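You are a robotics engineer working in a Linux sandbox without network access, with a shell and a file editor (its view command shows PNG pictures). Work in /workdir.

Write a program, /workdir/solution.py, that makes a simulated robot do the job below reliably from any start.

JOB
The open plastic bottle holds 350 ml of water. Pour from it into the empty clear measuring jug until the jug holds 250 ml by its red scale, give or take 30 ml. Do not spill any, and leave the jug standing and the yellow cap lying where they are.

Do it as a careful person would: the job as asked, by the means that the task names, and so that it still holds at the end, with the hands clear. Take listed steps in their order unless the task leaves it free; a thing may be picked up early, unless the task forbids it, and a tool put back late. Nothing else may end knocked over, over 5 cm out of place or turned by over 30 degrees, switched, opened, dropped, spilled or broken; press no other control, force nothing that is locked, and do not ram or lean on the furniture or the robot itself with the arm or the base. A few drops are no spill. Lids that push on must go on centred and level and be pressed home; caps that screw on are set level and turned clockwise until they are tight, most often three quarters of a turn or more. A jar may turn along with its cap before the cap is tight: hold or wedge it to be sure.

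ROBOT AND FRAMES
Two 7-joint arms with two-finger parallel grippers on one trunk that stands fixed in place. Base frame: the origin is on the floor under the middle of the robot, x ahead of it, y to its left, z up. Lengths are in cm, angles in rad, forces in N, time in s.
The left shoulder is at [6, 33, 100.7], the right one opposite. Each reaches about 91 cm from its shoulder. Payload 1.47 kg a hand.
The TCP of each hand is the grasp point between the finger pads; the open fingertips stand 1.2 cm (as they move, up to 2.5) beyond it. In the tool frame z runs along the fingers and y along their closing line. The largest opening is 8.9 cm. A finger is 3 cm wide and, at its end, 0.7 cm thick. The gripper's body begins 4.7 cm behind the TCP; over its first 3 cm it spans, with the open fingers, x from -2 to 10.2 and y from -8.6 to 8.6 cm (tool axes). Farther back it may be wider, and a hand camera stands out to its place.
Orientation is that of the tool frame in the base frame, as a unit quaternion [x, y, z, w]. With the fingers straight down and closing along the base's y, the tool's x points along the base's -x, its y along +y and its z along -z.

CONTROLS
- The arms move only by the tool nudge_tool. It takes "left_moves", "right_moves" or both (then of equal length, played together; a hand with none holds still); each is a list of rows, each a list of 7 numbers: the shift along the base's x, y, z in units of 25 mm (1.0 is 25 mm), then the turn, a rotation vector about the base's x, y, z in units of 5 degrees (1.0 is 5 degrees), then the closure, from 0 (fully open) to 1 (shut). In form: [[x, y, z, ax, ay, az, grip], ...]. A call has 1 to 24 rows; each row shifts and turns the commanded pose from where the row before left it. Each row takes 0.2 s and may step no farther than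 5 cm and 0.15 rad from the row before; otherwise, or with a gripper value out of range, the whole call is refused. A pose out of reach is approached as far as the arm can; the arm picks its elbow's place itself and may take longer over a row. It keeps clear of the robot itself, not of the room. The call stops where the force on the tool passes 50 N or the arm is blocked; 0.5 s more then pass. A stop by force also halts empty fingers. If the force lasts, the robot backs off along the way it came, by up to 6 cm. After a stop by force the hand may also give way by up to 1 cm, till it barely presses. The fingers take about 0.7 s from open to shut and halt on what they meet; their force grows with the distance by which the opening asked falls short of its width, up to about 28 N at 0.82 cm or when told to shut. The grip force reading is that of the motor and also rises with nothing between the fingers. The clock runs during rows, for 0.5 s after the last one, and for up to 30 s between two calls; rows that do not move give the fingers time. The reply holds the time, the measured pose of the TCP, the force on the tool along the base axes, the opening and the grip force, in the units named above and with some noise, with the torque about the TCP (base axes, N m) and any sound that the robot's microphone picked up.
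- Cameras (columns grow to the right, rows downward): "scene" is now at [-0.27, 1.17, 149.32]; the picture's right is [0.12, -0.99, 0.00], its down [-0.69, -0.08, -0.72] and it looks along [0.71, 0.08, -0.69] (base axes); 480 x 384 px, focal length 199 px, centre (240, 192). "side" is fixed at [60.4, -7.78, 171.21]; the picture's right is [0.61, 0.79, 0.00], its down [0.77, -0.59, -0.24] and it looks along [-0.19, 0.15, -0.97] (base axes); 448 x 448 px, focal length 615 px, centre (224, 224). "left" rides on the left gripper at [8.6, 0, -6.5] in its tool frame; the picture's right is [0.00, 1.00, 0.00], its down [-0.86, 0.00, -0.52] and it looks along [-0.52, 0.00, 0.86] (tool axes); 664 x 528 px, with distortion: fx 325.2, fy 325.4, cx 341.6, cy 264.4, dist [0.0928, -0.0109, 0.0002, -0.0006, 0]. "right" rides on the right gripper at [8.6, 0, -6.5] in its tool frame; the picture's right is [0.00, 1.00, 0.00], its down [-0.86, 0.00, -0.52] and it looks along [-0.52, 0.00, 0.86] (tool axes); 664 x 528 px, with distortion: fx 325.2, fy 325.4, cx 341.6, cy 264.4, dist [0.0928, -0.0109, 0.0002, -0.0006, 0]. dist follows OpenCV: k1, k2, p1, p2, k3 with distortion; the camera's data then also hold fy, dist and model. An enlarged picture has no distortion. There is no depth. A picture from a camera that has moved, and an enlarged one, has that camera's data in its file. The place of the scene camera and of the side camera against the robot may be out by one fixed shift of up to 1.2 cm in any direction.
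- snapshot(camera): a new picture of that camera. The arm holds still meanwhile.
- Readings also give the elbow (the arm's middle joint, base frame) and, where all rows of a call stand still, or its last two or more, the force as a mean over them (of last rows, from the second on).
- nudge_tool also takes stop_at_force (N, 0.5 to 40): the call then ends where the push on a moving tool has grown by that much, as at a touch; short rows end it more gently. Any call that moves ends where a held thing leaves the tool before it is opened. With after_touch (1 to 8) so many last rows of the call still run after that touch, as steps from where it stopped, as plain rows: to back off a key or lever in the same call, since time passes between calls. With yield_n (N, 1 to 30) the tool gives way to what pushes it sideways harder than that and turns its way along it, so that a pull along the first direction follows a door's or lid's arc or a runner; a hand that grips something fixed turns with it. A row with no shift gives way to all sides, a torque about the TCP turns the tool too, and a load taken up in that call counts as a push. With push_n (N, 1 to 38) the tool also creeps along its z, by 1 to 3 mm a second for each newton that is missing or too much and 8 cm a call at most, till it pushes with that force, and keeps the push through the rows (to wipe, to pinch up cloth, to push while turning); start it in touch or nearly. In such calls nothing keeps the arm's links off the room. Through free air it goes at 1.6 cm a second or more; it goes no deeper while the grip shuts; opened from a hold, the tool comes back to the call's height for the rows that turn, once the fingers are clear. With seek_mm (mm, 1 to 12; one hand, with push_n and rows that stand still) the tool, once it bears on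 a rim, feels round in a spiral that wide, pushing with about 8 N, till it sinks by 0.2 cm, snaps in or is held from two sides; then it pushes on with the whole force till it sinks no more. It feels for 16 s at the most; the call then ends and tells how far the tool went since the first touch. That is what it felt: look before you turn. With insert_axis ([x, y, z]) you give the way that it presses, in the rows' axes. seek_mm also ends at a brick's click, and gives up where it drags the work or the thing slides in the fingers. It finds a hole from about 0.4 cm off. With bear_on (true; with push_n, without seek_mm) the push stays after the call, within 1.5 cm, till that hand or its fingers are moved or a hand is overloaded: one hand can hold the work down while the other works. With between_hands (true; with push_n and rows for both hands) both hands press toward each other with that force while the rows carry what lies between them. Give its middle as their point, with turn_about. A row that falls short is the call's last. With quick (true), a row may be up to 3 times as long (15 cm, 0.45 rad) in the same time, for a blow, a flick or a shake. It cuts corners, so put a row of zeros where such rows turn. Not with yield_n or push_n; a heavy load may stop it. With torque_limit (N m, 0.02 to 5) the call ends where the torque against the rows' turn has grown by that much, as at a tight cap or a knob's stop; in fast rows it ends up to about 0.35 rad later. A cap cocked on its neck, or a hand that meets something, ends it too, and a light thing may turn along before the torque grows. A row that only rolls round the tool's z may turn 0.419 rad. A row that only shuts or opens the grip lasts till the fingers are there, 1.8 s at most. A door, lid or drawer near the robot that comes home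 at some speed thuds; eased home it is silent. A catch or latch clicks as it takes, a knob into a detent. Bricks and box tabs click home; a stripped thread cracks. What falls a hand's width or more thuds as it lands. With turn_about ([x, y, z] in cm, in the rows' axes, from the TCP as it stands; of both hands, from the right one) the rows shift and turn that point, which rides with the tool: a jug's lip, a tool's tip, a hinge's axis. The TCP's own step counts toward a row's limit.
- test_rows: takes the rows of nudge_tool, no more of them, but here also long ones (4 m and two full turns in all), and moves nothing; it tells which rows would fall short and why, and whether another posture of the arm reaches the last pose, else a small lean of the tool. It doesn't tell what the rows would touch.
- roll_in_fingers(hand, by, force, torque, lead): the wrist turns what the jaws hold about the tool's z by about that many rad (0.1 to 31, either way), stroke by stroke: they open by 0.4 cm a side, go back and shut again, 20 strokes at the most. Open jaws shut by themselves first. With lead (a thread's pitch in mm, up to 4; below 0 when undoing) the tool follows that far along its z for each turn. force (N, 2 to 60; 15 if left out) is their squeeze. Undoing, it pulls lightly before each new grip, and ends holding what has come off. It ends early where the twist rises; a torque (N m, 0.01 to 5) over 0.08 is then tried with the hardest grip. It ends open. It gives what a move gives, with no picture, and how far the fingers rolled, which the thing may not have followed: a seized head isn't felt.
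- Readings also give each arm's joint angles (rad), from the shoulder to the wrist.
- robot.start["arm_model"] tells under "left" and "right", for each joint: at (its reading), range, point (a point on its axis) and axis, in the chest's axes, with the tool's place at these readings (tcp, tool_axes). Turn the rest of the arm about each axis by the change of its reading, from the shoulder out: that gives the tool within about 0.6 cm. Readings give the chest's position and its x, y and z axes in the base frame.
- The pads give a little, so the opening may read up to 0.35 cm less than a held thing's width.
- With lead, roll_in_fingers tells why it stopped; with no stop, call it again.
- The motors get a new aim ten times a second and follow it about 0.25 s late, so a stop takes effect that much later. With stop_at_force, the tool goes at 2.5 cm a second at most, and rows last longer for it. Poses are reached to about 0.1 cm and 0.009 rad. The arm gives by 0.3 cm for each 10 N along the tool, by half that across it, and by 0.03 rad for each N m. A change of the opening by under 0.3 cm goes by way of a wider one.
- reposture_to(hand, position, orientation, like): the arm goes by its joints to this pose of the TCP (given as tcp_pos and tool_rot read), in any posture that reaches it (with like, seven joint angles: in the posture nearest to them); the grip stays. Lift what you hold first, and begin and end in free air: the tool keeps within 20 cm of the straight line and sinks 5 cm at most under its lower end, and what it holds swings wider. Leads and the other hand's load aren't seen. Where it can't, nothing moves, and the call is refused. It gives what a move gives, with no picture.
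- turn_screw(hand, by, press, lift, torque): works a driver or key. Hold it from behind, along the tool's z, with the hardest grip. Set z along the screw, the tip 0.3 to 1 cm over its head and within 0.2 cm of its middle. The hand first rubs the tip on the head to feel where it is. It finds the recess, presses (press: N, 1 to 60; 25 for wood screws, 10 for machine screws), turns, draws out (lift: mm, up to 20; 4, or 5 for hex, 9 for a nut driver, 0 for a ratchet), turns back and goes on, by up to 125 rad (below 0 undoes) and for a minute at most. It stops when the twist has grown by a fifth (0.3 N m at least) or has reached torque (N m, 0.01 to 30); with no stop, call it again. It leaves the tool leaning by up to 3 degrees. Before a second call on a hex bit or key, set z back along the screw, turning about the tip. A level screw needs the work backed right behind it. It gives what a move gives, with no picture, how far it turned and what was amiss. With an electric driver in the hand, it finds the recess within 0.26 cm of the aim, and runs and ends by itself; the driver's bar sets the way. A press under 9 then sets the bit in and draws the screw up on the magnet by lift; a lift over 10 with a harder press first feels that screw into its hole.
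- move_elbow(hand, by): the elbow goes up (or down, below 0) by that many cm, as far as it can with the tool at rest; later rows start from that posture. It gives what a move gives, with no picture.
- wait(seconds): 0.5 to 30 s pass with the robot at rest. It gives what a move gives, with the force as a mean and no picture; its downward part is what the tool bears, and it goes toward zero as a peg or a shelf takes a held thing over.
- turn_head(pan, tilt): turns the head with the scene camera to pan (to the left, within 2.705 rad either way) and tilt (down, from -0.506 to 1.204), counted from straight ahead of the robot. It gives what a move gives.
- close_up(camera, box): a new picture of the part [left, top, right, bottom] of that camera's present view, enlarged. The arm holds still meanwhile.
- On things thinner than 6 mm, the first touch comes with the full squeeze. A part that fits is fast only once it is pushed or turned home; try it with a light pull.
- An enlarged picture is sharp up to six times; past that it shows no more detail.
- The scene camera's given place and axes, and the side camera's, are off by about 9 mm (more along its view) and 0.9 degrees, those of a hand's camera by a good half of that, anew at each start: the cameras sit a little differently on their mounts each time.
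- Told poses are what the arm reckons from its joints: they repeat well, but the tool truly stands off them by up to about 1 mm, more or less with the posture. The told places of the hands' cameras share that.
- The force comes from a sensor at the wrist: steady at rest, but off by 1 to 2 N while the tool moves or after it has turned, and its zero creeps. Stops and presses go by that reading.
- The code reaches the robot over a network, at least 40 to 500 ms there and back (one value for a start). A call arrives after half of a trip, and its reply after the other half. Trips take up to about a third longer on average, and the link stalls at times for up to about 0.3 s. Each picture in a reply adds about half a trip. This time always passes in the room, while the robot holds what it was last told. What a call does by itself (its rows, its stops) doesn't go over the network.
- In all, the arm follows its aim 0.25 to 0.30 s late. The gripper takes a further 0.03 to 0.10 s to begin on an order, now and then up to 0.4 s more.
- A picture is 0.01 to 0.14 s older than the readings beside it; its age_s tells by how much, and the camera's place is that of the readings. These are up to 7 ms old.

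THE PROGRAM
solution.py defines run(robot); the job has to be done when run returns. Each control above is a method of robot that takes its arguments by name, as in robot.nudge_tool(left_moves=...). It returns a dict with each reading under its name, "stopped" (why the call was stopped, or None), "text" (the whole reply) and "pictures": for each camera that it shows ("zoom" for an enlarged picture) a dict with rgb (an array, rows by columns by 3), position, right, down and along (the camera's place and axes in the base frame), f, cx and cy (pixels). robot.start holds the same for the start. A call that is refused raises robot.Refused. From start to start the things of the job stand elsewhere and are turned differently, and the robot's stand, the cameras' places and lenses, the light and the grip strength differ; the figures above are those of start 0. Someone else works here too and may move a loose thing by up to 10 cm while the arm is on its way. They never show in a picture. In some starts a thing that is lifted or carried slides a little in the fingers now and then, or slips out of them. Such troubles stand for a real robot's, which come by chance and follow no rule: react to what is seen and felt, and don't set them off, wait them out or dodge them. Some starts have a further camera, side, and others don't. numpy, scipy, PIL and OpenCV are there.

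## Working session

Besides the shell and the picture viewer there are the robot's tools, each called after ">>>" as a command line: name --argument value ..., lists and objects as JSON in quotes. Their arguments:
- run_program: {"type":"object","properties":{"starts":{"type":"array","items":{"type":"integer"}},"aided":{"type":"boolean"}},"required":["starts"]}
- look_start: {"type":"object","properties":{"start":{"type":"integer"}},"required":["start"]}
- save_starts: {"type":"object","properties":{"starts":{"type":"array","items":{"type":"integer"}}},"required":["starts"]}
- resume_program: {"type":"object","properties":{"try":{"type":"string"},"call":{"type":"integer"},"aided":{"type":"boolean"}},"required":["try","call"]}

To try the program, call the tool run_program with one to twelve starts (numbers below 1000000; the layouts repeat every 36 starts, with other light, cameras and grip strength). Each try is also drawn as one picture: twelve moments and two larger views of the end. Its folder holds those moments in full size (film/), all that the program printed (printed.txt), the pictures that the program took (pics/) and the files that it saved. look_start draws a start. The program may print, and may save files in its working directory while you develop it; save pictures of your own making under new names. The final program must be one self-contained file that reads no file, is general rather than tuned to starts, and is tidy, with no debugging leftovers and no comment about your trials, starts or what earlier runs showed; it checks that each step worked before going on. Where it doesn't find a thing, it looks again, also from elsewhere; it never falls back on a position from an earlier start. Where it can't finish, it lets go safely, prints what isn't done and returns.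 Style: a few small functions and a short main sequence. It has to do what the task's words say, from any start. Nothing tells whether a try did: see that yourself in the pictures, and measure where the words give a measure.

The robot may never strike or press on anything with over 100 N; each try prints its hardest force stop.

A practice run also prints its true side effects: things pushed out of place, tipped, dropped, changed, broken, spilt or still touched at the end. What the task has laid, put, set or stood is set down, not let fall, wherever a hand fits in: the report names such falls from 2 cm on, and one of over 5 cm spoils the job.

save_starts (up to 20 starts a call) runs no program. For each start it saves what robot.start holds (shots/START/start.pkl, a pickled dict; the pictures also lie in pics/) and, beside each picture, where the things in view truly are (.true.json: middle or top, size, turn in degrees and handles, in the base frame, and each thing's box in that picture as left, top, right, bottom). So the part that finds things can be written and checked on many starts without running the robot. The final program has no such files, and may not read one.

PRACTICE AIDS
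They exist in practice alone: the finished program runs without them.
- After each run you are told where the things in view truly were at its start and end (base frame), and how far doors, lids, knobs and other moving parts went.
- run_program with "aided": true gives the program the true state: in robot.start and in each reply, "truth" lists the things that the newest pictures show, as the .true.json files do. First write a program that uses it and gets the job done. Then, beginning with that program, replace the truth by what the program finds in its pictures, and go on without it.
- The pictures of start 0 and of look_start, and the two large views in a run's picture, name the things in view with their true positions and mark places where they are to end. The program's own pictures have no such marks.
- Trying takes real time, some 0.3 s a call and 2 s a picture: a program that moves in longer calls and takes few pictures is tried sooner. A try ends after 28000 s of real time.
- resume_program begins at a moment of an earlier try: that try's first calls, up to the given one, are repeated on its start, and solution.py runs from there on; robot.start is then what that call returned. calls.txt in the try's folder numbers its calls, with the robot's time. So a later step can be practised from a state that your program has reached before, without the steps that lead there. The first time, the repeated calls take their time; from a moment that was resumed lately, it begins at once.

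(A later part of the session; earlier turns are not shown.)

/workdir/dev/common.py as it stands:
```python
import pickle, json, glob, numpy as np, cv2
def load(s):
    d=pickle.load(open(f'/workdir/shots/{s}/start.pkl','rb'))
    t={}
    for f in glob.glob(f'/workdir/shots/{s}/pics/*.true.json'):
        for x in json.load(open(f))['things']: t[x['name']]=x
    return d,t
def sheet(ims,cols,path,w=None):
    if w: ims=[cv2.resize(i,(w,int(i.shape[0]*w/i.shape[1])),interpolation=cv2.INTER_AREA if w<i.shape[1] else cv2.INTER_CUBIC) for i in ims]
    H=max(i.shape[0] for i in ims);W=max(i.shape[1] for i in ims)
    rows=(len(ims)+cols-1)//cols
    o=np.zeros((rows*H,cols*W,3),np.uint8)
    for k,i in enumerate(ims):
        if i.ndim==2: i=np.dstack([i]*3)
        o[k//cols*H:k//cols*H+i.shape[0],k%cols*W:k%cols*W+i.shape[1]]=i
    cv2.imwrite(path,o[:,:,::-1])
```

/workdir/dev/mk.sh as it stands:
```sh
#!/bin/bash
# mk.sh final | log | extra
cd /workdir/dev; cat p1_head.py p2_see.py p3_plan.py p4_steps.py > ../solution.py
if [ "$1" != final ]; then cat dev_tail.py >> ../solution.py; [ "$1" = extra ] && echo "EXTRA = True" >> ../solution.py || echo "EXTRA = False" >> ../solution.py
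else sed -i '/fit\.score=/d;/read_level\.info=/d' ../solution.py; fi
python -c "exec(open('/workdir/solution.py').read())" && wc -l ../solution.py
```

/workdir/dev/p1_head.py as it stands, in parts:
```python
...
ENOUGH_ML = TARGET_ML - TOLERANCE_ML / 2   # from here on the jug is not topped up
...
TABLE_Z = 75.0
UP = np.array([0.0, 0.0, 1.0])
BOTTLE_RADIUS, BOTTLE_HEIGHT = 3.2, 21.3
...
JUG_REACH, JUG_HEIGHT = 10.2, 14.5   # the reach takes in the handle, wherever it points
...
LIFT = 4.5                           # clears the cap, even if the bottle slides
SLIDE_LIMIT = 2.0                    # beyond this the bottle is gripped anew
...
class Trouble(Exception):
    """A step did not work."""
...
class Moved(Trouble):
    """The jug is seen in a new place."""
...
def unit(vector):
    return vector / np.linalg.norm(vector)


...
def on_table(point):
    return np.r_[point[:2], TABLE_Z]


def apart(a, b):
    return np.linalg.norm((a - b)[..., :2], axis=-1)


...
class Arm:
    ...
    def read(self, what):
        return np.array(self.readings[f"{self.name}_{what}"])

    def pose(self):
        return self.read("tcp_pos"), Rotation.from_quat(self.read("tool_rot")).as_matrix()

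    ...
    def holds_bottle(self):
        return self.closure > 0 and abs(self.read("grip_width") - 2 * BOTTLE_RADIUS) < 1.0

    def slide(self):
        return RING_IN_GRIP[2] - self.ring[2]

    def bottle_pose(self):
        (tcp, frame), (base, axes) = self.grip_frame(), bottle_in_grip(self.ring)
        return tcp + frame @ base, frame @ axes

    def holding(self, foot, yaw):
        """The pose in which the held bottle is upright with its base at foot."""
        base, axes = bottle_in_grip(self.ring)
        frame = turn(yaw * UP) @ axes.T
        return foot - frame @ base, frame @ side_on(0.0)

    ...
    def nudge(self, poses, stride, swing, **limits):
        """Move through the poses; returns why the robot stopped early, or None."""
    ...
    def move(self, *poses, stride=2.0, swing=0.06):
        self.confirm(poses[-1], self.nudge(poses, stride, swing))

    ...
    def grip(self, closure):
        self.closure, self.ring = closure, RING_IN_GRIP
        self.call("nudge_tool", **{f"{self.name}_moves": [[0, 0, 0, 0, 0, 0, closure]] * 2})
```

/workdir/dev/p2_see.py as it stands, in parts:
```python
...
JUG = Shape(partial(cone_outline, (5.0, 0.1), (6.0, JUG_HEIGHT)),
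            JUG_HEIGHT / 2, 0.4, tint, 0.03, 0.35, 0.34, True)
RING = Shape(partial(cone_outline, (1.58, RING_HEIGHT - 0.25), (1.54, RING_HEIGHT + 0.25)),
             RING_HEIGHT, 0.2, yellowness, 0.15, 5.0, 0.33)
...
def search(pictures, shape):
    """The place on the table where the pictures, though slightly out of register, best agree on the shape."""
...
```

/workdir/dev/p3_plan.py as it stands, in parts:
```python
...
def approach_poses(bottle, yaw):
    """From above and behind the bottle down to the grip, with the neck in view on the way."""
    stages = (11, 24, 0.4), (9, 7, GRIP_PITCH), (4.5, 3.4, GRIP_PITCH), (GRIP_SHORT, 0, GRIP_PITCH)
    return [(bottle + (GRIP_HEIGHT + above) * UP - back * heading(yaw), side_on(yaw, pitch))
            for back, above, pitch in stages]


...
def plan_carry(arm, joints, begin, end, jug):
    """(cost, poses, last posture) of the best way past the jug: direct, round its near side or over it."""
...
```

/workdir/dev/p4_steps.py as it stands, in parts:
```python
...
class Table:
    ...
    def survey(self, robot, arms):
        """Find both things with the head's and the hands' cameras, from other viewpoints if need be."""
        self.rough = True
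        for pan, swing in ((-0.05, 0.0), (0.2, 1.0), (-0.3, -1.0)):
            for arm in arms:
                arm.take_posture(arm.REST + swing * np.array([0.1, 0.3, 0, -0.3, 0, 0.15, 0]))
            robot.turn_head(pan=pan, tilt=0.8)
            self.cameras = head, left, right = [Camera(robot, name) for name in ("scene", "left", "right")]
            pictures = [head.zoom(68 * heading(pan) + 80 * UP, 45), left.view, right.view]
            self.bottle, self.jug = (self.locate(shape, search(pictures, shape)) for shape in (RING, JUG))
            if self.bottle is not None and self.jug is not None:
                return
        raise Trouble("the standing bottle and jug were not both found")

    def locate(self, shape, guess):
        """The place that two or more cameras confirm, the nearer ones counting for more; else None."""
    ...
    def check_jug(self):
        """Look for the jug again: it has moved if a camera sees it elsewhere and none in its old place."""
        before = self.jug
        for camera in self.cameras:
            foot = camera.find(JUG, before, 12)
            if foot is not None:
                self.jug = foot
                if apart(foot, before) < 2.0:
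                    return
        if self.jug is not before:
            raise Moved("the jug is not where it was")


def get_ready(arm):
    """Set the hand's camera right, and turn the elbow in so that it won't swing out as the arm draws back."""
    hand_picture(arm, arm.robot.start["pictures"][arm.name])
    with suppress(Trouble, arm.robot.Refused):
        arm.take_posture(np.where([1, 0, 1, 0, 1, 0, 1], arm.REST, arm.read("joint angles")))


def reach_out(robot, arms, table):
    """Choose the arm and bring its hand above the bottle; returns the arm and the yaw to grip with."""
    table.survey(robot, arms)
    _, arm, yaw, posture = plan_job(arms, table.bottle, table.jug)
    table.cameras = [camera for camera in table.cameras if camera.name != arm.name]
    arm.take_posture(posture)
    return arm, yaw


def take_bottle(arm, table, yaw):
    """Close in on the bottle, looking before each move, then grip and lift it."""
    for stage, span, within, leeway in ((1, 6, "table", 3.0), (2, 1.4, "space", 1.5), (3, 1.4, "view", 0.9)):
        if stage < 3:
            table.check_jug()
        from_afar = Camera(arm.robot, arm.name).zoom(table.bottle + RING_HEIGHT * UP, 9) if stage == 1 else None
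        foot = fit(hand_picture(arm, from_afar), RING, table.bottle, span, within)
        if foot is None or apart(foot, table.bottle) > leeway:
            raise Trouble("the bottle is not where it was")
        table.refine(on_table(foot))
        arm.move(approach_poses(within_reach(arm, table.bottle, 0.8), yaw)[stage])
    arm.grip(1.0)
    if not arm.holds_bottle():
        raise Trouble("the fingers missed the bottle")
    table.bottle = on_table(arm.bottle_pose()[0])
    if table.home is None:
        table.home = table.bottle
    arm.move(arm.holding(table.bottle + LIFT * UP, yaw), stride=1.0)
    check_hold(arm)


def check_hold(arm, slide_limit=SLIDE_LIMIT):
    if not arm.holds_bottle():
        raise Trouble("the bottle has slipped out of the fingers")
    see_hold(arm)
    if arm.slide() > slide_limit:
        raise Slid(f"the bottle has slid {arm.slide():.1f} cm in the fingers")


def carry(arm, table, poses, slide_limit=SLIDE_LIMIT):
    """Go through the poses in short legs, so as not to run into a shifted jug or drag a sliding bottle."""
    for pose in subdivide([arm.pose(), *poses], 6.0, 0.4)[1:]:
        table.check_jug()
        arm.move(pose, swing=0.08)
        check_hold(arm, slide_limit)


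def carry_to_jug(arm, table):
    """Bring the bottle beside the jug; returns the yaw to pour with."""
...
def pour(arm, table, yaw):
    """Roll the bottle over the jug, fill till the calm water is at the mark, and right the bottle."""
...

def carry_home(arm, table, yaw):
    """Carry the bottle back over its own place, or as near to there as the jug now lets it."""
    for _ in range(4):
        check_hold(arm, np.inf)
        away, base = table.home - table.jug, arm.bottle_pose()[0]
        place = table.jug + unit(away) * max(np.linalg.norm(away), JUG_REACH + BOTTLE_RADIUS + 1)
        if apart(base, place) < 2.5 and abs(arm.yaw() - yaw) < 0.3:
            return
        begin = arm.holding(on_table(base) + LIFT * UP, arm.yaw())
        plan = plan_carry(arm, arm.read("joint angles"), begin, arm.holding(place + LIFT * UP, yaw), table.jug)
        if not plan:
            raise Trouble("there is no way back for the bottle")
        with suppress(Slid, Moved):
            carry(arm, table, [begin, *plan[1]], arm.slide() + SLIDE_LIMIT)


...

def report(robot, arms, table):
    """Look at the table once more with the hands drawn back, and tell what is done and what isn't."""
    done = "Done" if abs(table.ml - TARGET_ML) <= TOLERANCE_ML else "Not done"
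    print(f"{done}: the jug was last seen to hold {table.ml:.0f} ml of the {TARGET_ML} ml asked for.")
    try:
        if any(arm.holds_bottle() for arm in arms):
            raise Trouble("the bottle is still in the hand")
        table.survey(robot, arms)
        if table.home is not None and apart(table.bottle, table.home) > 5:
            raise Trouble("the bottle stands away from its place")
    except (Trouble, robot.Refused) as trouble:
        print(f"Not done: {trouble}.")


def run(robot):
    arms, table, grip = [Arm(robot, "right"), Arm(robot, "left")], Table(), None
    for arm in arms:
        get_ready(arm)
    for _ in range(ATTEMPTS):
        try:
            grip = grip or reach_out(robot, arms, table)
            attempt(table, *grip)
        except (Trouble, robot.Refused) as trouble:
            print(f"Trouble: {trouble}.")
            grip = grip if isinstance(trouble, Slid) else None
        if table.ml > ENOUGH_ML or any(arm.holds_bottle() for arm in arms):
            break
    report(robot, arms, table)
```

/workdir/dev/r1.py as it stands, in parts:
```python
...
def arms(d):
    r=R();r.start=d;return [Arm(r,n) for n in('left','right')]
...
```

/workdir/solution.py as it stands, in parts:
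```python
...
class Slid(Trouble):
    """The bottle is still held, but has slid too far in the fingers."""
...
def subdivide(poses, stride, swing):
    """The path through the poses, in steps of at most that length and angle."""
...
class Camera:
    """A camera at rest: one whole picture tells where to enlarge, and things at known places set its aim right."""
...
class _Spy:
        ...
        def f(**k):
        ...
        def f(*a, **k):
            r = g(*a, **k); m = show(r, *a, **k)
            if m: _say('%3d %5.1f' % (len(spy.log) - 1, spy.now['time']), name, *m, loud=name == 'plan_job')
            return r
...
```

```bash
cd /workdir/dev; mkdir -p bak6; cp p?_*.py bak6/; cat fault_tail.py; cat dev_tail.py
```

```text
# ================= fault injection (by start's right tcp hash)
_run2 = run
def run(robot):
    G = globals(); t = {x['name']: x for x in robot.start['truth']}
    B, J = (np.r_[t[n]['centre'][:2], 75] for n in ('water bottle', 'measuring jug'))
    mode = FAULTS.get((round(B[0]), round(B[1])))
    print('FAULT', mode)
    state = {'on': True, 'surveys': 0}
    kind, off = mode[0], np.r_[mode[1], 0.]
    find = Camera.find
    def f(self, shape, foot, span):
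        mine = (shape is RING) == (kind == 'bottle')
        if kind == 'survey': return find(self, shape, foot, span) if state['surveys'] >= 2 * mode[1][0] + 1 else None
        if not (state['on'] and mine): return find(self, shape, foot, span)
        r = find(self, shape, foot - off * (span > 6), span)
        return None if r is None else r + off
    Camera.find = f
    def hook(name, fn):
        g = G[name]
        def h(*a, **k): fn(); return g(*a, **k)
        G[name] = h
    hook('search', lambda: state.update(surveys=state['surveys'] + 1))
    hook({'bottle': 'take_bottle', 'jug1': 'take_bottle', 'jug2': 'carry_to_jug', 'jug3': 'carry', 'jug4': 'pour', 'survey': 'pour'}[kind], lambda: state.update(on=False))
    _run2(robot)


# ================= development logging
import pickle, time, traceback
np.set_printoptions(precision=2, suppress=True, linewidth=200)
_run = run
_lines = []
def _say(*a, loud=False):
    _lines.append(' '.join(map(str, a)))
    if loud: print(*a)
class _Spy:
    def __init__(s, robot):
        s._r = robot; s.start = robot.start; s.Refused = robot.Refused; s.log = [('start', {}, robot.start)]; s.now = robot.start; s.T = {}
    def __getattr__(s, name):
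        def f(**k):
            try: o = getattr(s._r, name)(**k)
            except s.Refused as e: _say('   REFUSED', len(s.log), name, e, loud=True); raise
            s.log.append((name, k, o)); n = len(s.log) - 1
            if 'left_tcp_pos' in o or 'right_tcp_pos' in o: s.now = {**s.now, **o}
            if o.get('stopped'): _say('   STOP', n, name, o['stopped'][:150], loud='as much as' not in o['stopped'])
            if 'out of reach' in o['text']: _say('   SHORT', n, [l for l in o['text'].split('\n') if 'out of reach' in l][0][:200], loud=True)
            for t in o.get('truth') or []:
                c = np.array(t['centre']) if 'centre' in t else None
                held = [h for h in ('left', 'right') if s.now[h + '_grip_width'] < 8]
                if t['name'] == 'water bottle' and held:
                    h = held[0]; R = Rotation.from_quat(s.now[h + '_tool_rot']).as_matrix() @ side_on(0.).T
                    d = (c - s.now[h + '_tcp_pos']) @ R - [0, 0, 1.13]; s.T.pop('water bottle', 0)
                    if np.abs(d - s.T.get('inhand', 99)).max() > .5: _say('   INHAND', n, d.round(1), t['tilt'], loud=True); s.T['inhand'] = d
                elif c is not None:
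                    if t['name'] in s.T and apart(c, s.T[t['name']]) > .3: _say('   MOVED', n, t['name'], c - s.T[t['name']], loud=True)
                    s.T[t['name']] = c
                    if t['name'] == 'measuring jug': s.T['J'] = np.r_[c[:2], 75] - 1.45 * heading(np.radians(t['yaw']))
            return o
        return f
def run(robot):
    spy = _Spy(robot); G = globals()
    def wrap(owner, name, show):
        g = owner[name]
        def f(*a, **k):
            r = g(*a, **k); m = show(r, *a, **k)
            if m: _say('%3d %5.1f' % (len(spy.log) - 1, spy.now['time']), name, *m, loud=name == 'plan_job')
            return r
        owner[name] = f
    fits = []; mls = []; q4 = []
    def sfit(r, pic, shape, foot, span, within='table'):
        n = 'JUG' if shape.grain > .3 else 'RING' if shape is RING else 'FING'
        d = fit.foot - spy.T['J'] if n == 'JUG' and 'J' in spy.T else fit.foot
        if any(f.name == 'watch' for f in traceback.extract_stack()) and r is not None: fits.append('%s %s %.2f' % (n[0], d, fit.score)); return
        return n, within, span, d, '%.2f' % fit.score, 'MISS' * (r is None)
    def slevel(r, pic, jug):
        spy.levels.append((len(spy.log) - 1, {k: v for k, v in pic.items() if k != 'rgb'}, jug)); r = -1 if r is None else r
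        fits.append('ml %.0f %s' % (r, np.array(read_level.info))); mls.append(round(r))
    def swatch(r, arm, table, *a, **k):
        spy.table = table; q4.append(arm.read('joint angles')[3])
        m = ['tilt %.1f' % np.degrees(arm.tilt()), 'g %.0f' % (-102 * spy.now.get(arm.name + '_mean force', [0] * 3)[2])] + fits[:]; fits.clear(); return m
    spy.levels = []
    wrap(G, 'fit', sfit); wrap(G, 'read_level', slevel); wrap(G, 'watch', swatch)
    wrap(G, 'see_hold', lambda r, arm: (arm.ring, arm.read('grip_width'), arm.read('wrist_force'), arm.pose()[0], arm.read('joint angles')))
    wrap(G, 'plan_job', lambda r, arms, b, j: (r[1].name, 'cost %.2f yaw %.2f' % (r[0], r[2]), b[:2], j[:2]))
    try:
        _run(spy)
        if 'table' in spy.__dict__ and spy.table.jug is not None:
            print('levels', *mls[-7:], 'q4 %.2f' % min(q4), end=' FINAL ')
            for c in spy.table.cameras:
                pic = c.aimed(c.zoom(spy.table.jug + 7 * UP, 11)); fit(pic, JUG, spy.table.jug, 4); print(round(read_level(pic, fit.foot) or -1), end=' ')
    finally:
        pickle.dump({'log': spy.log, 'levels': spy.levels}, open('log.pkl', 'wb')); open('log.txt', 'w').write('\n'.join(_lines) + '\n')
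```

```bash
cd /workdir/dev; python - <<'E'
s=open('p4_steps.py').read()
def rep(a,b):
    global s
    assert s.count(a)==1,a
    s=s.replace(a,b)
rep("""            self.bottle, self.jug = (self.locate(shape, search(pictures, shape)) for shape in (RING, JUG))
            if self.bottle is not None and self.jug is not None:
                return
""","""            bottle, jug = (self.locate(shape, search(pictures, shape)) for shape in (RING, JUG))
            if bottle is not None and jug is not None:
                self.bottle, self.jug, self.rough = bottle, jug, True
                return
""")
rep('''if need be."""
        self.rough = True
''','''if need be."""
''')
rep('''            raise Moved("the jug is not where it was")
''','''            raise Moved("the jug is not where it was")

    def bottle_place(self):
        """Where the bottle belongs: where it was first taken, or as near to there as the jug now lets it."""
        away = self.home - self.jug
        return self.jug + unit(away) * max(np.linalg.norm(away), JUG_REACH + BOTTLE_RADIUS + 1)

    def finished(self):
        return self.ml > ENOUGH_ML and apart(self.bottle, self.bottle_place()) < 3.0
''')
rep('''returns the arm and the yaw to grip with."""''','''returns the arm and its yaw there."""''')
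rep('''def take_bottle(arm, table, yaw):
    """Close in on the bottle, looking before each move, then grip and lift it."""
''','''def take_bottle(arm, table):
    """Close in on the bottle, looking before each move, then grip and lift it."""
    yaw = arm.yaw()
''')
a=s.index('def carry_home');b=s.index('def report')
s=s[:a]+'''def release(arm, table):
    table.bottle = on_table(arm.bottle_pose()[0])
    arm.grip(0.0)


def set_down(arm, table):
    """Right the bottle about its base, lower it, and release it only if the table takes it."""
    base, yaw = arm.bottle_pose()[0], arm.yaw()
    arm.nudge([arm.holding(base, yaw)], 1.0, 0.06)
    if arm.nudge([arm.holding(on_table(base) - 2.0 * UP, yaw)], 0.3, 0.06, stop_at_force=4):
        release(arm, table)


def carry_home(arm, table, yaw):
    """Carry the bottle back over its place; if it slides right down to the table, leave it there for a new grip."""
    for _ in range(4):
        check_hold(arm, np.inf)
        base, place = arm.bottle_pose()[0], table.bottle_place()
        if base[2] < TABLE_Z + 0.3:
            set_down(arm, table)
        if not arm.closure or (apart(base, place) < 2.5 and abs(arm.yaw() - yaw) < 0.3):
            return
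        begin = arm.holding(on_table(base) + LIFT * UP, arm.yaw())
        plan = plan_carry(arm, arm.read("joint angles"), begin, arm.holding(place + LIFT * UP, yaw), table.jug)
        if not plan:
            raise Trouble("there is no way back for the bottle")
        with suppress(Slid, Moved):
            carry(arm, table, [begin, *plan[1]], arm.slide() + SLIDE_LIMIT)


def let_go(arm, table):
    """Set down what is held, open the hand and take it back up."""
    if arm.holds_bottle():
        set_down(arm, table)
    elif arm.closure:
        release(arm, table)
    if arm.closure:
        raise Trouble("the bottle did not meet the table")
    way_out = [pose for pose in approach_poses(table.bottle, arm.yaw())[::-1] if pose[0][2] > arm.pose()[0][2] + 1]
    if way_out:
        arm.move(*way_out)


def attempt(table, arm, yaw):
    """One go with one grip. Whatever comes of it, the bottle is stood on the table again."""
    try:
        take_bottle(arm, table)
        if table.ml <= ENOUGH_ML:
            pour(arm, table, carry_to_jug(arm, table))
    finally:
        with suppress(Trouble):
            carry_home(arm, table, yaw)
        let_go(arm, table)


'''+s[b:]
rep("if table.ml > ENOUGH_ML or any(","if table.finished() or any(")
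open('p4_steps.py','w').write(s)
E
./mk.sh log; grep -E "see_hold|STOP" ../runs/025_start5096/log.txt | cut -c1-110 | sed -n 10,36p
```

```text
927 ../solution.py
 56  64.5 see_hold [-0.63 -0.21  8.69] 5.89 [-0.4  0.3 -3.9] [63.27 17.88 89.76] [ 0.67  0.71 -0.44  2.38  0.0
 59  67.7 see_hold [-0.66 -0.22  8.66] 5.89 [-0.5  0.1 -4. ] [68.65 17.36 89.72] [ 0.6   0.79 -0.43  2.18 -0.0
 62  70.8 see_hold [-0.63 -0.27  8.69] 5.89 [-0.4  0.4 -4.1] [69.91 14.91 93.07] [ 0.69  0.74 -0.5   2.14 -0.0
 65  74.0 see_hold [-0.89 -0.21  8.15] 5.89 [-0.3  0.3 -3.8] [70.25 12.55 94.72] [ 0.78  0.73 -0.57  2.12 -0.0
 67  77.4 see_hold [-0.87 -0.24  8.09] 5.89 [-0.2  0.5 -3.7] [69.48 17.25 91.25] [ 0.61  0.75 -0.45  2.16 -0.0
 70  80.7 see_hold [-0.89 -0.25  8.15] 5.89 [-0.3  0.2 -3.7] [70.86 17.21 91.3 ] [ 0.57  0.69 -0.44  2.14 -0.1
 73  84.0 see_hold [-0.91 -0.29  8.15] 5.89 [-0.2  0.4 -3.9] [65.25 18.05 91.26] [ 0.65  0.58 -0.45  2.36 -0.0
 76  87.2 see_hold [-0.91 -0.28  8.16] 5.89 [ 0.2  0.2 -3.8] [59.65 18.87 91.26] [ 0.74  0.5  -0.49  2.56  0.0
 79  90.5 see_hold [-0.92 -0.25  8.21] 5.89 [-0.3  0.3 -3.7] [54.23 19.57 91.22] [ 0.8   0.43 -0.47  2.74  0.1
 82  94.0 see_hold [-0.9  -0.24  8.15] 5.89 [-0.2  0.5 -3.7] [50.66 15.03 91.29] [ 0.98  0.4  -0.36  2.77  0.4
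 85  97.4 see_hold [-0.9  -0.25  8.14] 5.89 [-0.2  0.3 -4. ] [47.17 10.36 91.25] [ 1.14  0.4  -0.25  2.73  0.7
 88 100.5 see_hold [-0.89 -0.24  8.15] 5.89 [-0.4  0.5 -4. ] [43.74  5.78 91.17] [ 1.27  0.42 -0.14  2.63  1.0
 91 103.8 see_hold [-0.89 -0.2   8.15] 5.89 [ 0.1  0.3 -3.7] [40.18  1.13 91.33] [ 1.36  0.48 -0.06  2.48  1.2
 94 106.9 see_hold [-0.95 -0.21  8.17] 5.89 [-0.1  0.5 -4. ] [44.12 -2.82 91.25] [ 1.36  0.59 -0.12  2.24  1.3
 97 110.1 see_hold [-0.9  -0.21  8.14] 5.89 [-0.2  0.3 -3.8] [47.87 -6.85 91.25] [ 1.32  0.7  -0.13  1.97  1.4
101 114.7 see_hold [-0.92 -0.25  8.21] 5.89 [ 0.   0.5 -3.8] [ 51.73 -10.75  91.23] [ 1.27  0.85 -0.13  1.66  
102 114.7 see_hold [-0.88 -0.27  8.2 ] 5.89 [ 0.   0.5 -3.8] [ 51.73 -10.75  91.23] [ 1.27  0.85 -0.13  1.66  
   STOP 104 nudge_tool stopped in row 19 (left hand): the force on the tool changed by as much as was asked; t
118 141.4 see_hold [ 2.29 -0.21  5.53] 5.92 [-0.9  0.2  1.8] [ 51.18 -11.27  89.19] [ 1.29  0.98 -0.15  1.62  
119 141.4 see_hold [ 2.33 -0.2   5.48] 5.92 [-0.9  0.2  1.8] [ 51.18 -11.27  89.19] [ 1.29  0.98 -0.15  1.62  
   STOP 121 nudge_tool stopped in row 3 (left hand): the force on the tool changed by as much as was asked; th
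135 163.8 see_hold [ 0.4  0.  10.4] 5.89 [-0.3 -0.2 -3.5] [ 52.53 -11.49  88.96] [ 1.26  0.99 -0.13  1.58  1.4
138 167.1 see_hold [ 0.4  0.  10.4] 5.89 [ 0.1 -0.3 -3.8] [48.38 -7.87 88.96] [ 1.32  0.86 -0.14  1.9   1.33 -
141 170.6 see_hold [ 0.4  0.  10.4] 5.89 [-0.1 -0.4 -3.2] [44.08 -4.31 89.  ] [ 1.37  0.76 -0.12  2.16  1.28 -
144 173.9 see_hold [ 0.4  0.  10.4] 5.89 [ 0.   0.  -3.7] [40.05 -0.77 89.  ] [ 1.4   0.68 -0.08  2.37  1.28 -
147 177.2 see_hold [ 0.4  0.  10.4] 5.89 [-0.1 -0.1 -3.8] [42.98  4.1  88.93] [ 1.32  0.64 -0.16  2.55  1.06 -
150 180.3 see_hold [ 0.4  0.  10.4] 5.89 [-0.3 -0.1 -3.6] [46.    8.88 89.  ] [ 1.21  0.62 -0.25  2.67  0.81 -
```

>>> run_program --starts '[5107,375,5096,3610,401,72030]'

```text
start 5107: the program ran to its end; ended at 209 s after 187 calls; force stops 0; side effects: none; picture: runs/026_start5107/film.png
truly, at the start (base frame, cm): water bottle middle [71.0, -2.8, 85.6], turned -44.0 degrees; measuring jug middle [78.7, 19.9, 82.2], turned -43.0 degrees
truly, at the end (base frame, cm): water bottle middle [71.5, -2.8, 85.6], turned -44.0 degrees; measuring jug middle [78.7, 19.9, 82.2], turned -43.0 degrees
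 15   8.6 plan_job left cost 1.11 yaw -0.50 [70.66 -2.58] [77.34 21.03]
Done: the jug was last seen to hold 245 ml of the 250 ml asked for.
levels 173 206 222 217 236 245 245 q4 1.81 FINAL 248 243 250

start 375: the program ran to its end; ended at 224 s after 201 calls; force stops 0; side effects: none; picture: runs/026_start375/film.png
truly, at the start (base frame, cm): water bottle middle [48.4, 6.4, 85.6], turned 50.0 degrees; measuring jug middle [82.5, -9.3, 82.2], turned -7.0 degrees
truly, at the end (base frame, cm): water bottle middle [48.4, 6.6, 85.6], turned 44.0 degrees; measuring jug middle [82.5, -9.3, 82.2], turned -7.0 degrees
 15   8.1 plan_job right cost 0.42 yaw 0.49 [49.26  6.69] [81.95 -9.01]
Done: the jug was last seen to hold 262 ml of the 250 ml asked for.
levels 238 227 231 234 241 250 262 q4 1.47 FINAL 262 255 262

start 5096: the program ran to its end; ended at 293 s after 223 calls; force stops 0; side effects: none; picture: runs/026_start5096/film.png
truly, at the start (base frame, cm): water bottle middle [51.7, -10.7, 85.6], turned -104.0 degrees; measuring jug middle [62.9, -0.9, 82.2], turned 125.0 degrees
truly, at the end (base frame, cm): water bottle middle [52.1, -10.9, 85.6], turned -106.0 degrees; measuring jug middle [62.9, -0.9, 82.2], turned 125.0 degrees
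 15   8.6 plan_job left cost 1.94 yaw -0.01 [ 51.98 -10.83] [64.   -2.33]
Trouble: the bottle has slid 4.9 cm in the fingers.
Trouble: the bottle has slid 2.8 cm in the fingers.
Done: the jug was last seen to hold 243 ml of the 250 ml asked for.
levels 180 201 210 222 234 245 243 q4 2.06 FINAL 243 245 -1

start 3610: the program ran to its end; ended at 287 s after 215 calls; force stops 0; side effects: none; picture: runs/026_start3610/film.png
truly, at the start (base frame, cm): water bottle middle [64.5, 6.8, 85.6], turned 102.0 degrees; measuring jug middle [80.0, -18.7, 82.2], turned 37.0 degrees
truly, at the end (base frame, cm): water bottle middle [64.4, 6.9, 85.6], turned 108.0 degrees; measuring jug middle [80.0, -18.7, 82.2], turned 37.0 degrees
 15   8.8 plan_job right cost 1.10 yaw 0.58 [65.2   5.95] [ 79.38 -20.62]
Trouble: the bottle has slid 3.1 cm in the fingers.
Done: the jug was last seen to hold 255 ml of the 250 ml asked for.
levels 203 224 229 236 238 245 255 q4 1.78 FINAL 257 260 252

start 401: the program ran to its end; ended at 232 s after 202 calls; force stops 0; side effects: none; picture: runs/026_start401/film.png
truly, at the start (base frame, cm): water bottle middle [46.5, -16.3, 85.6], turned 25.0 degrees; measuring jug middle [77.9, 8.3, 82.2], turned 158.0 degrees
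truly, at the end (base frame, cm): water bottle middle [46.7, -16.6, 85.6], turned 25.0 degrees; measuring jug middle [77.9, 8.3, 82.2], turned 158.0 degrees
 15   8.7 plan_job left cost 0.30 yaw -0.88 [ 46.88 -16.54] [79.7   7.92]
Done: the jug was last seen to hold 252 ml of the 250 ml asked for.
levels 192 220 229 241 238 243 252 q4 1.56 FINAL 252 252 255

start 72030: the program ran to its end; ended at 217 s after 218 calls; force stops 0; side effects: none; picture: runs/026_start72030/film.png
truly, at the start (base frame, cm): water bottle middle [35.5, -14.8, 85.6], turned -143.0 degrees; measuring jug middle [88.6, 3.1, 82.2], turned -85.0 degrees
truly, at the end (base frame, cm): water bottle middle [35.6, -15.3, 85.6], turned -148.0 degrees; measuring jug middle [88.6, 3.1, 82.2], turned -85.0 degrees
 28  19.5 plan_job left cost 0.55 yaw -1.29 [ 34.57 -15.16] [87.99  4.93]
Done: the jug was last seen to hold 255 ml of the 250 ml asked for.
levels 175 201 215 217 238 245 255 q4 1.12 FINAL 255 252 260
```

```bash
cd /workdir/dev; head -3 ../runs/025_start5107/log.txt; cat > res_tail.py <<'E'

_run2 = run
def run(robot):
    G = globals(); ro, tb = reach_out, take_bottle
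    def first_reach(robot, arms, table):
        G['reach_out'] = ro
        table.home = table.bottle = np.array([70.94, -2.56, 75.]); table.jug = np.array([77.82, 21.07, 75.]); table.rough = False
        table.cameras = [Camera(robot, 'scene'), Camera(robot, 'right')]
        arms[1].mount_error = np.array(MOUNT); arms[1].closure = 1.0
        return arms[1], -0.50
    def first_take(arm, table):
        G['take_bottle'] = tb; check_hold(arm)
    G.update(get_ready=lambda arm: None, reach_out=first_reach, take_bottle=first_take)
    _run2(robot)
E
./mk.sh log; cat res_tail.py >> ../solution.py; echo "MOUNT = [$(sed -n 2p ../runs/025_start5107/log.txt | awk -F'[][]' '{print $2}' | xargs | tr ' ' ',')]" >> ../solution.py; tail -1 ../solution.py
```

```text
  0   0.0 fit FING space 1.2 [-0.42  0.15  0.55] 0.84 
  1   2.2 fit FING space 1.2 [0.27 0.26 0.29] 0.78 
 10   8.6 fit RING table 5 [71.47 -3.37 75.  ] 0.71 
927 ../solution.py
MOUNT = [0.27,0.26,0.29]
```

>>> resume_program --try "025_start5107" --call 31

```text
start 5107: the program ran to its end; ended at 267 s after 211 calls; force stops 0; side effects: none; picture: runs/027_start5107/film.png
truly, at the start (base frame, cm): water bottle middle [71.0, -2.8, 85.6], turned -44.0 degrees; measuring jug middle [78.7, 19.9, 82.2], turned -43.0 degrees
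truly, at the end (base frame, cm): water bottle middle [71.2, -2.7, 85.6], turned -43.0 degrees; measuring jug middle [78.7, 19.9, 82.2], turned -43.0 degrees
Trouble: the bottle has slid 5.0 cm in the fingers.
Trouble: the bottle has slid 2.9 cm in the fingers.
Done: the jug was last seen to hold 255 ml of the 250 ml asked for.
levels 192 213 231 241 241 250 255 q4 1.87 FINAL 252 250 255
```

```bash
cd /workdir/dev; grep -v "fit JUG" ../runs/027_start5107/log.txt | cut -c1-130 | head -40; cat > mid_tail.py <<'E'

_run2 = run
def run(robot):
    G = globals(); real = carry; done = set()
    def lowered(arm, table, poses, slide_limit=SLIDE_LIMIT):
        who = [f.name for f in traceback.extract_stack() if f.name in ('carry_to_jug', 'carry_home')]
        key = who and (who[0] == 'carry_to_jug' or table.ml > ENOUGH_ML) and who[0]
        legs = subdivide([arm.pose(), *poses], 6.0, 0.4)[1:]
        if not key or key in done or len(legs) < 2: return real(arm, table, poses, slide_limit)
        done.add(key); real(arm, table, legs[:max(1, round(len(legs) * (0.75 if key == 'carry_to_jug' else 0.6)))], slide_limit)
        p, R = arm.pose(); stop = arm.nudge([(p - (arm.bottle_pose()[0][2] - TABLE_Z - 0.1) * UP, R)], 0.3, 0.06, stop_at_force=4)
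        print('LOWERED in', key, arm.bottle_pose()[0], arm.yaw(), bool(stop))
        raise Slid('test')
    G['carry'] = lowered
    _run2(robot)
E
./mk.sh log; cat mid_tail.py >> ../solution.py
```

```text
  3  38.8 fit FING space 3.0 [  1.99   0.18 -14.54] 0.70 
  3  38.8 see_hold [1.99 0.18 5.36] 5.93 [-5.2 -3.1  7.5] [66.28  1.12 89.32] [ 0.54  0.81  0.01  2.02  0.17 -1.06 -0.06]
  4  38.8 fit FING space 3.0 [  2.04   0.18 -14.56] 0.70 
  4  38.8 see_hold [2.04 0.18 5.34] 5.93 [-5.2 -3.1  7.5] [66.28  1.12 89.32] [ 0.54  0.81  0.01  2.02  0.17 -1.06 -0.06]
   STOP 6 nudge_tool stopped in row 3 (left hand): the force on the tool changed by as much as was asked; the commanded pose now l
 12  48.4 fit RING table 6 [67.77  0.79 75.  ] 0.70 
 15  53.8 fit RING space 1.4 [67.69  0.75 74.88] 0.65 
 17  56.4 fit RING view 1.4 [67.58  0.8  74.88] 0.64 
 21  62.5 fit FING space 3.0 [  1.04   0.19 -12.41] 0.65 
 21  62.5 see_hold [1.04 0.19 7.49] 5.93 [-0.3  0.  -3.8] [67.15  0.84 88.98] [ 0.54  0.83  0.01  1.98  0.18 -1.03 -0.07]
 22  62.5 fit FING space 3.0 [  1.     0.2  -12.36] 0.66 
 22  62.5 see_hold [1.   0.2  7.54] 5.93 [-0.3  0.  -3.8] [67.15  0.84 88.98] [ 0.54  0.83  0.01  1.98  0.18 -1.03 -0.07]
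 25  66.0 fit FING space 3.0 [  1.     0.23 -12.36] 0.65 
 25  66.0 see_hold [1.   0.23 7.54] 5.93 [ 0.   0.  -3.9] [66.99  0.85 91.82] [ 0.54  0.75  0.01  2.02  0.19 -1.   -0.09]
 28  68.9 fit FING space 3.0 [  0.8    0.21 -12.91] 0.72 
 28  68.9 see_hold [0.8  0.21 6.99] 5.93 [-0.2 -0.5 -4. ] [70.06 -2.2  91.84] [ 0.49  0.84  0.03  1.84  0.02 -0.92 -0.04]
 29  68.9 fit FING space 3.0 [  0.8    0.22 -12.91] 0.72 
 29  68.9 see_hold [0.8  0.22 6.99] 5.93 [-0.2 -0.5 -4. ] [70.06 -2.2  91.84] [ 0.49  0.84  0.03  1.84  0.02 -0.92 -0.04]
   STOP 31 nudge_tool stopped in row 17 (left hand): the force on the tool changed by as much as was asked; the commanded pose now
 37  80.6 fit RING table 6 [71.63 -2.54 75.  ] 0.70 
 40  85.6 fit RING space 1.4 [71.52 -2.55 74.93] 0.65 
 42  88.0 fit RING view 1.4 [71.41 -2.49 74.88] 0.64 
 46  93.5 fit FING space 3.0 [ -0.72  -2.03 -14.76] 0.09 MISS
 46  93.5 see_hold [ 0.4  0.  10.4] 5.93 [ 0.3 -0.2 -3.8] [71.1  -2.33 88.94] [ 0.46  0.92  0.05  1.77  0.01 -0.91 -0.05]
 49  96.5 fit FING space 3.0 [  0.25  -2.62 -14.96] 0.10 MISS
 49  96.5 see_hold [ 0.4  0.  10.4] 5.93 [-0.1 -0.1 -3.6] [66.78  1.5  88.98] [ 0.49  0.81  0.04  2.01  0.13 -1.04 -0.08]
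 52  99.4 fit FING space 3.0 [  1.01  -3.19 -14.97] 0.11 MISS
 52  99.4 see_hold [ 0.4  0.  10.4] 5.93 [-0.2 -0.4 -3.5] [62.28  5.24 88.94] [ 0.51  0.74  0.05  2.22  0.24 -1.19 -0.08]
 55 102.1 fit FING space 3.0 [  1.06  -3.44 -14.47] 0.11 MISS
 55 102.1 see_hold [ 0.4  0.  10.4] 5.93 [-0.3 -0.1 -3.3] [58.02  9.02 89.05] [ 0.52  0.68  0.07  2.4   0.34 -1.31 -0.07]
 58 104.9 see_hold [ 0.4  0.  10.4] 5.93 [-0.2 -0.1 -3.1] [57.93 14.73 88.97] [ 0.46  0.65  0.03  2.48  0.33 -1.36 -0.02]
 61 107.4 see_hold [ 0.4  0.  10.4] 5.93 [-0.3 -0.1 -3.1] [57.88 20.39 89.01] [ 0.39  0.63 -0.01  2.54  0.3  -1.39  0.01]
 64 109.8 see_hold [ 0.4  0.  10.4] 5.93 [-0.3  0.4 -3.1] [57.89 26.06 89.03] [ 0.32  0.62 -0.06  2.58  0.26 -1.41  0.05]
 67 112.2 see_hold [ 0.4  0.  10.4] 5.93 [-0.4  0.1 -3. ] [57.74 31.67 88.94] [ 0.24  0.62 -0.12  2.6   0.21 -1.43  0.08]
 70 114.8 see_hold [ 0.4  0.  10.4] 5.93 [-0.2  0.6 -2.8] [62.6  34.35 89.  ] [ 0.24  0.67 -0.16  2.44  0.26 -1.3   0.09]
 73 117.4 see_hold [ 0.4  0.  10.4] 5.93 [-0.3  0.2 -2.7] [67.3  36.97 89.05] [ 0.23  0.73 -0.17  2.26  0.34 -1.18  0.05]
 76 120.1 see_hold [ 0.4  0.  10.4] 5.93 [-0.3  0.4 -2.6] [72.11 39.56 88.96] [ 0.23  0.82 -0.19  2.05  0.45 -1.05  0.  ]
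 79 122.6 see_hold [ 0.4  0.  10.4] 5.93 [ 0.   0.7 -2.7] [73.55 38.41 91.88] [ 0.3   0.76 -0.27  2.04  0.45 -0.96 -0.2 ]
 82 125.2 see_hold [ 0.4  0.  10.4] 5.93 [-0.2  0.9 -2.3] [75.06 36.91 94.13] [ 0.39  0.76 -0.35  1.99  0.46 -0.9  -0.41]
 85 127.8 see_hold [ 0.4  0.  10.4] 5.93 [-0.1  1.4 -2.3] [76.26 35.52 95.73] [ 0.46  0.78 -0.43  1.95  0.46 -0.87 -0.59]
927 ../solution.py
```

>>> run_program --starts '[5113,5115,5119,5121,5125,5132,5142,5147]' --aided true

```text
start 5113: the program ran to its end; ended at 206 s after 185 calls; force stops 0; side effects: none; picture: runs/028_start5113/film.png
truly, at the start (base frame, cm): water bottle middle [43.7, 3.4, 85.6], turned -24.0 degrees; measuring jug middle [75.2, 25.6, 82.2], turned -28.0 degrees
truly, at the end (base frame, cm): water bottle middle [44.0, 3.4, 85.6], turned -29.0 degrees; measuring jug middle [75.2, 25.6, 82.2], turned -28.0 degrees
 15   8.5 plan_job right cost 1.38 yaw 0.28 [42.87  3.13] [72.72 25.87]
   INHAND 26 [-0.  -0.   0.1] 0
LOWERED in carry_to_jug [66.83  5.25 75.06] 0.24056077911525128 False
Trouble: test.
   INHAND 142 [-0.   0.  -0.6] 1
LOWERED in carry_home [61.29  4.95 76.11] 0.24495144557699472 True
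   INHAND 163 [-0.4  0.  -1.4] 3
Done: the jug was last seen to hold 250 ml of the 250 ml asked for.
levels 175 206 229 231 236 243 250 q4 0.78 FINAL 250 245 248

start 5115: the program ran to its end; ended at 265 s after 196 calls; force stops 0; side effects: none; picture: runs/028_start5115/film.png
truly, at the start (base frame, cm): water bottle middle [90.0, -8.7, 85.6], turned 100.0 degrees; measuring jug middle [70.5, 15.3, 82.2], turned 153.0 degrees
truly, at the end (base frame, cm): water bottle middle [90.2, -8.9, 85.6], turned 95.0 degrees; measuring jug middle [70.5, 15.3, 82.2], turned 153.0 degrees
 15   8.7 plan_job right cost 2.23 yaw 0.28 [90.08 -8.84] [71.71 14.48]
   INHAND 26 [ 0.4 -0.1  0.1] 0
LOWERED in carry_to_jug [82.21 -5.91 75.05] 0.3124004395467644 False
Trouble: test.
LOWERED in carry_home [82.13 -5.93 75.08] 0.30652934957282046 False
Done: the jug was last seen to hold 260 ml of the 250 ml asked for.
levels 227 241 229 236 241 248 260 q4 1.35 FINAL 262 255 265

start 5119: the program ran to its end; ended at 261 s after 215 calls; force stops 0; side effects: none; picture: runs/028_start5119/film.png
truly, at the start (base frame, cm): water bottle middle [38.2, -11.0, 85.6], turned 22.0 degrees; measuring jug middle [62.3, 9.5, 82.2], turned 170.0 degrees
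truly, at the end (base frame, cm): water bottle middle [38.3, -11.1, 85.6], turned 35.0 degrees; measuring jug middle [62.3, 9.5, 82.2], turned 170.0 degrees
 15   8.6 plan_job right cost 1.13 yaw -0.17 [ 38.97 -11.21] [63.48  9.09]
   INHAND 26 [ 0.1 -0.   0.1] 0
LOWERED in carry_to_jug [ 59.61 -10.25  75.19] 0.17253178011240106 False
Trouble: test.
   INHAND 60 [ 0.6 -0.1 -4.7] 3
Trouble: the bottle has slid 4.7 cm in the fingers.
   INHAND 76 [ 0.  -0.1  0.1] 0
LOWERED in carry_home [ 54.29 -10.37  75.16] 0.08412794977708965 False
Done: the jug was last seen to hold 241 ml of the 250 ml asked for.
levels 143 182 208 229 227 245 241 q4 1.88 FINAL 248 236 236

start 5121: the program ran to its end; ended at 194 s after 191 calls; force stops 0; side effects: none; picture: runs/028_start5121/film.png
truly, at the start (base frame, cm): water bottle middle [63.6, -20.9, 85.6], turned -152.0 degrees; measuring jug middle [71.2, 27.5, 82.2], turned 42.0 degrees; lid middle [52.3, -16.9, 75.6], turned -135.0 degrees
truly, at the end (base frame, cm): water bottle middle [63.7, -21.0, 85.6], turned -156.0 degrees; measuring jug middle [71.2, 27.5, 82.2], turned 42.0 degrees
 15   7.8 plan_job right cost 1.12 yaw -0.05 [ 63.08 -21.18] [69.79 26.37]
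   INHAND 26 [ 0.2  0.  -0. ] 0
LOWERED in carry_to_jug [72.84  1.16 75.13] 0.1998857060459793 False
Trouble: test.
LOWERED in carry_home [ 68.34 -10.04  75.07] 0.0707327561439217 False
Done: the jug was last seen to hold 241 ml of the 250 ml asked for.
levels 115 134 171 201 222 250 241 q4 0.94 FINAL 241 229 231

start 5125: the program ran to its end; ended at 766 s after 669 calls; force stops 0; side effects: water bottle tipped; spilled 58 ml or g; something was spilt; picture: runs/028_start5125/film.png
truly, at the start (base frame, cm): water bottle middle [50.3, -16.8, 85.6], turned 5.0 degrees; measuring jug middle [75.6, 22.1, 82.2], turned -26.0 degrees
truly, at the end (base frame, cm): water bottle middle [45.5, -1.4, 3.1], turned -88.0 degrees; measuring jug middle [75.6, 22.1, 82.2], turned -26.0 degrees
 15   8.6 plan_job left cost 1.28 yaw -0.58 [ 51.37 -16.95] [74.98 22.97]
   INHAND 26 [ 0.1 -0.1  0.1] 0
LOWERED in carry_to_jug [52.53 32.14 75.17] 0.21628477679655467 False
Trouble: test.
LOWERED in carry_home [52.63 13.01 75.06] -0.23642881343628538 False
   MOVED 272 water bottle [ -6.1 -14.8 -82.3]
Trouble: the bottle is not where it was.
Trouble: the standing bottle and jug were not both found.
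Trouble: the standing bottle and jug were not both found.
Trouble: the standing bottle and jug were not both found.
Trouble: the standing bottle and jug were not both found.
Trouble: the standing bottle and jug were not both found.
Trouble: the standing bottle and jug were not both found.
Trouble: the standing bottle and jug were not both found.
Trouble: the standing bottle and jug were not both found.
Trouble: the standing bottle and jug were not both found.
Done: the jug was last seen to hold 260 ml of the 250 ml asked for.
Not done: the standing bottle and jug were not both found.
levels -1 236 -1 241 -1 245 260 q4 2.03 FINAL 262 248 265

start 5132: the program ran to its end; ended at 212 s after 202 calls; force stops 0; side effects: none; picture: runs/028_start5132/film.png
truly, at the start (base frame, cm): water bottle middle [51.7, -10.7, 85.6], turned -104.0 degrees; measuring jug middle [62.9, -0.9, 82.2], turned 125.0 degrees
truly, at the end (base frame, cm): water bottle middle [51.9, -10.7, 85.6], turned -103.0 degrees; measuring jug middle [62.9, -0.9, 82.2], turned 125.0 degrees
 15   8.1 plan_job right cost 1.88 yaw 0.69 [ 52.17 -11.06] [64.28 -2.55]
   INHAND 26 [0.1 0.  0. ] 0
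LOWERED in carry_to_jug [ 60.42 -25.64  75.1 ] 0.3340906253880949 False
Trouble: test.
LOWERED in carry_home [ 55.61 -23.22  75.05] 0.43729551645548503 False
Done: the jug was last seen to hold 238 ml of the 250 ml asked for.
levels 173 210 217 220 238 243 238 q4 2.09 FINAL 238 241 -1

start 5142: the program ran to its end; ended at 269 s after 232 calls; force stops 0; side effects: none; picture: runs/028_start5142/film.png
truly, at the start (base frame, cm): water bottle middle [35.5, -14.8, 85.6], turned -143.0 degrees; measuring jug middle [88.6, 3.1, 82.2], turned -85.0 degrees; lid middle [55.9, -20.6, 75.6], turned -135.0 degrees
truly, at the end (base frame, cm): water bottle middle [35.7, -14.7, 85.6], turned -141.0 degrees; measuring jug middle [88.6, 3.1, 82.2], turned -85.0 degrees
 15   8.7 plan_job left cost 0.55 yaw -1.27 [ 35.36 -14.91] [87.88  3.95]
   INHAND 26 [0.5 0.1 0. ] 0
LOWERED in carry_to_jug [71.38 13.49 75.06] -0.2310514399148069 False
Trouble: test.
LOWERED in carry_home [58.33  2.88 75.12] -0.6222934813869867 False
Done: the jug was last seen to hold 250 ml of the 250 ml asked for.
levels 168 208 215 234 238 243 250 q4 1.13 FINAL 250 250 248

start 5147: the program ran to its end; ended at 551 s after 642 calls; force stops 0; side effects: water bottle tipped; spilled 6 ml or g; something was spilt; picture: runs/028_start5147/film.png
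truly, at the start (base frame, cm): water bottle middle [56.6, -12.0, 85.6], turned -51.0 degrees; measuring jug middle [85.2, 19.2, 82.2], turned -87.0 degrees
truly, at the end (base frame, cm): water bottle middle [68.7, 13.9, 3.1], turned 75.0 degrees; measuring jug middle [85.2, 19.2, 82.2], turned -87.0 degrees
 15   7.6 plan_job left cost 1.10 yaw -0.72 [ 56.73 -11.66] [85.48 21.42]
   INHAND 27 [ 0.  -0.1 -0. ] 0
LOWERED in carry_to_jug [64.42 31.26 75.06] 0.15780040127444597 False
Trouble: test.
LOWERED in carry_home [62.94 13.86 75.24] -0.33746915736938 False
   MOVED 246 water bottle [  6.7  -0.5 -82.5]
Trouble: the bottle is not where it was.
Trouble: the standing bottle and jug were not both found.
Trouble: the standing bottle and jug were not both found.
Trouble: the standing bottle and jug were not both found.
Trouble: the standing bottle and jug were not both found.
Trouble: the standing bottle and jug were not both found.
Trouble: the standing bottle and jug were not both found.
Trouble: the standing bottle and jug were not both found.
Trouble: the standing bottle and jug were not both found.
Trouble: the standing bottle and jug were not both found.
Done: the jug was last seen to hold 255 ml of the 250 ml asked for.
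Not done: the standing bottle and jug were not both found.
levels 224 220 238 -1 248 -1 255 q4 1.34 FINAL 255 252 257
```

```bash
cd /workdir/dev; cat show.py; for s in 5125 5147; do grep -E "STOP|MOVED" ../runs/028_start$s/log.txt | cut -c1-60; done; sed -n 258,276p ../runs/028_start5125/calls.txt | xargs; sed -n 232,250p ../runs/028_start5147/calls.txt | xargs
```

```text
from common import *
import sys
ims=[]
for a in sys.argv[2:]:
    r,ii=a.split(':');L=pickle.load(open(glob.glob(f'../runs/{r.replace("s","_start")}/log.pkl')[0],'rb'))['log']
    for i in ii.split(','):
        im=list(L[int(i)][2]['pictures'].values())[0]['rgb'].copy();cv2.putText(im,f'{r}:{i}',(5,20),0,.7,(255,0,0),2);ims.append(im)
c=int(sys.argv[1]);sheet(ims,c,'../pics/a.png',w=min(664,1800//c))
   STOP 98 nudge_tool stopped in row 18 (left hand): the for
   STOP 270 nudge_tool stopped in row 3 (left hand): the for
   MOVED 272 water bottle [ -6.1 -14.8 -82.3]
   STOP 90 nudge_tool stopped in row 18 (left hand): the for
   STOP 244 nudge_tool stopped in row 3 (left hand): the for
   MOVED 246 water bottle [  6.7  -0.5 -82.5]
258 317.3 s close_up 259 319.8 s nudge_tool 260 320.1 s snapshot 261 320.6 s close_up 262 322.9 s nudge_tool 263 323.1 s snapshot 264 323.6 s close_up 265 325.7 s nudge_tool 266 326.0 s snapshot 267 330.1 s nudge_tool 268 330.4 s snapshot 269 331.6 s nudge_tool 270 332.9 s nudge_tool 271 334.5 s nudge_tool 272 338.5 s nudge_tool 273 338.8 s close_up 274 340.1 s close_up 275 341.5 s snapshot 276 341.9 s close_up
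232 217.3 s close_up 233 219.2 s nudge_tool 234 219.3 s snapshot 235 219.4 s close_up 236 222.2 s nudge_tool 237 222.3 s snapshot 238 222.4 s close_up 239 225.2 s nudge_tool 240 225.2 s snapshot 241 230.2 s nudge_tool 242 230.2 s snapshot 243 231.7 s nudge_tool 244 232.8 s nudge_tool 245 234.0 s nudge_tool 246 237.7 s nudge_tool 247 237.8 s close_up 248 238.5 s snapshot 249 238.6 s close_up 250 239.6 s reposture_to
```

```bash
cd /workdir/dev; python - <<'E'
from common import *
for s in (5125,5147):
    L=pickle.load(open(f'../runs/028_start{s}/log.pkl','rb'))['log']
    print([(i,l[0],l[1].get('camera')) for i,l in enumerate(L[:12])])
E
python show.py 2 028s5125:9,268 028s5147:9,242
```

```text
[(0, 'start', None), (1, 'reposture_to', None), (2, 'reposture_to', None), (3, 'reposture_to', None), (4, 'reposture_to', None), (5, 'turn_head', None), (6, 'snapshot', 'scene'), (7, 'snapshot', 'left'), (8, 'snapshot', 'right'), (9, 'close_up', 'scene'), (10, 'close_up', 'scene'), (11, 'close_up', 'left')]
[(0, 'start', None), (1, 'reposture_to', None), (2, 'reposture_to', None), (3, 'reposture_to', None), (4, 'reposture_to', None), (5, 'turn_head', None), (6, 'snapshot', 'scene'), (7, 'snapshot', 'left'), (8, 'snapshot', 'right'), (9, 'close_up', 'scene'), (10, 'close_up', 'scene'), (11, 'close_up', 'left')]
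```

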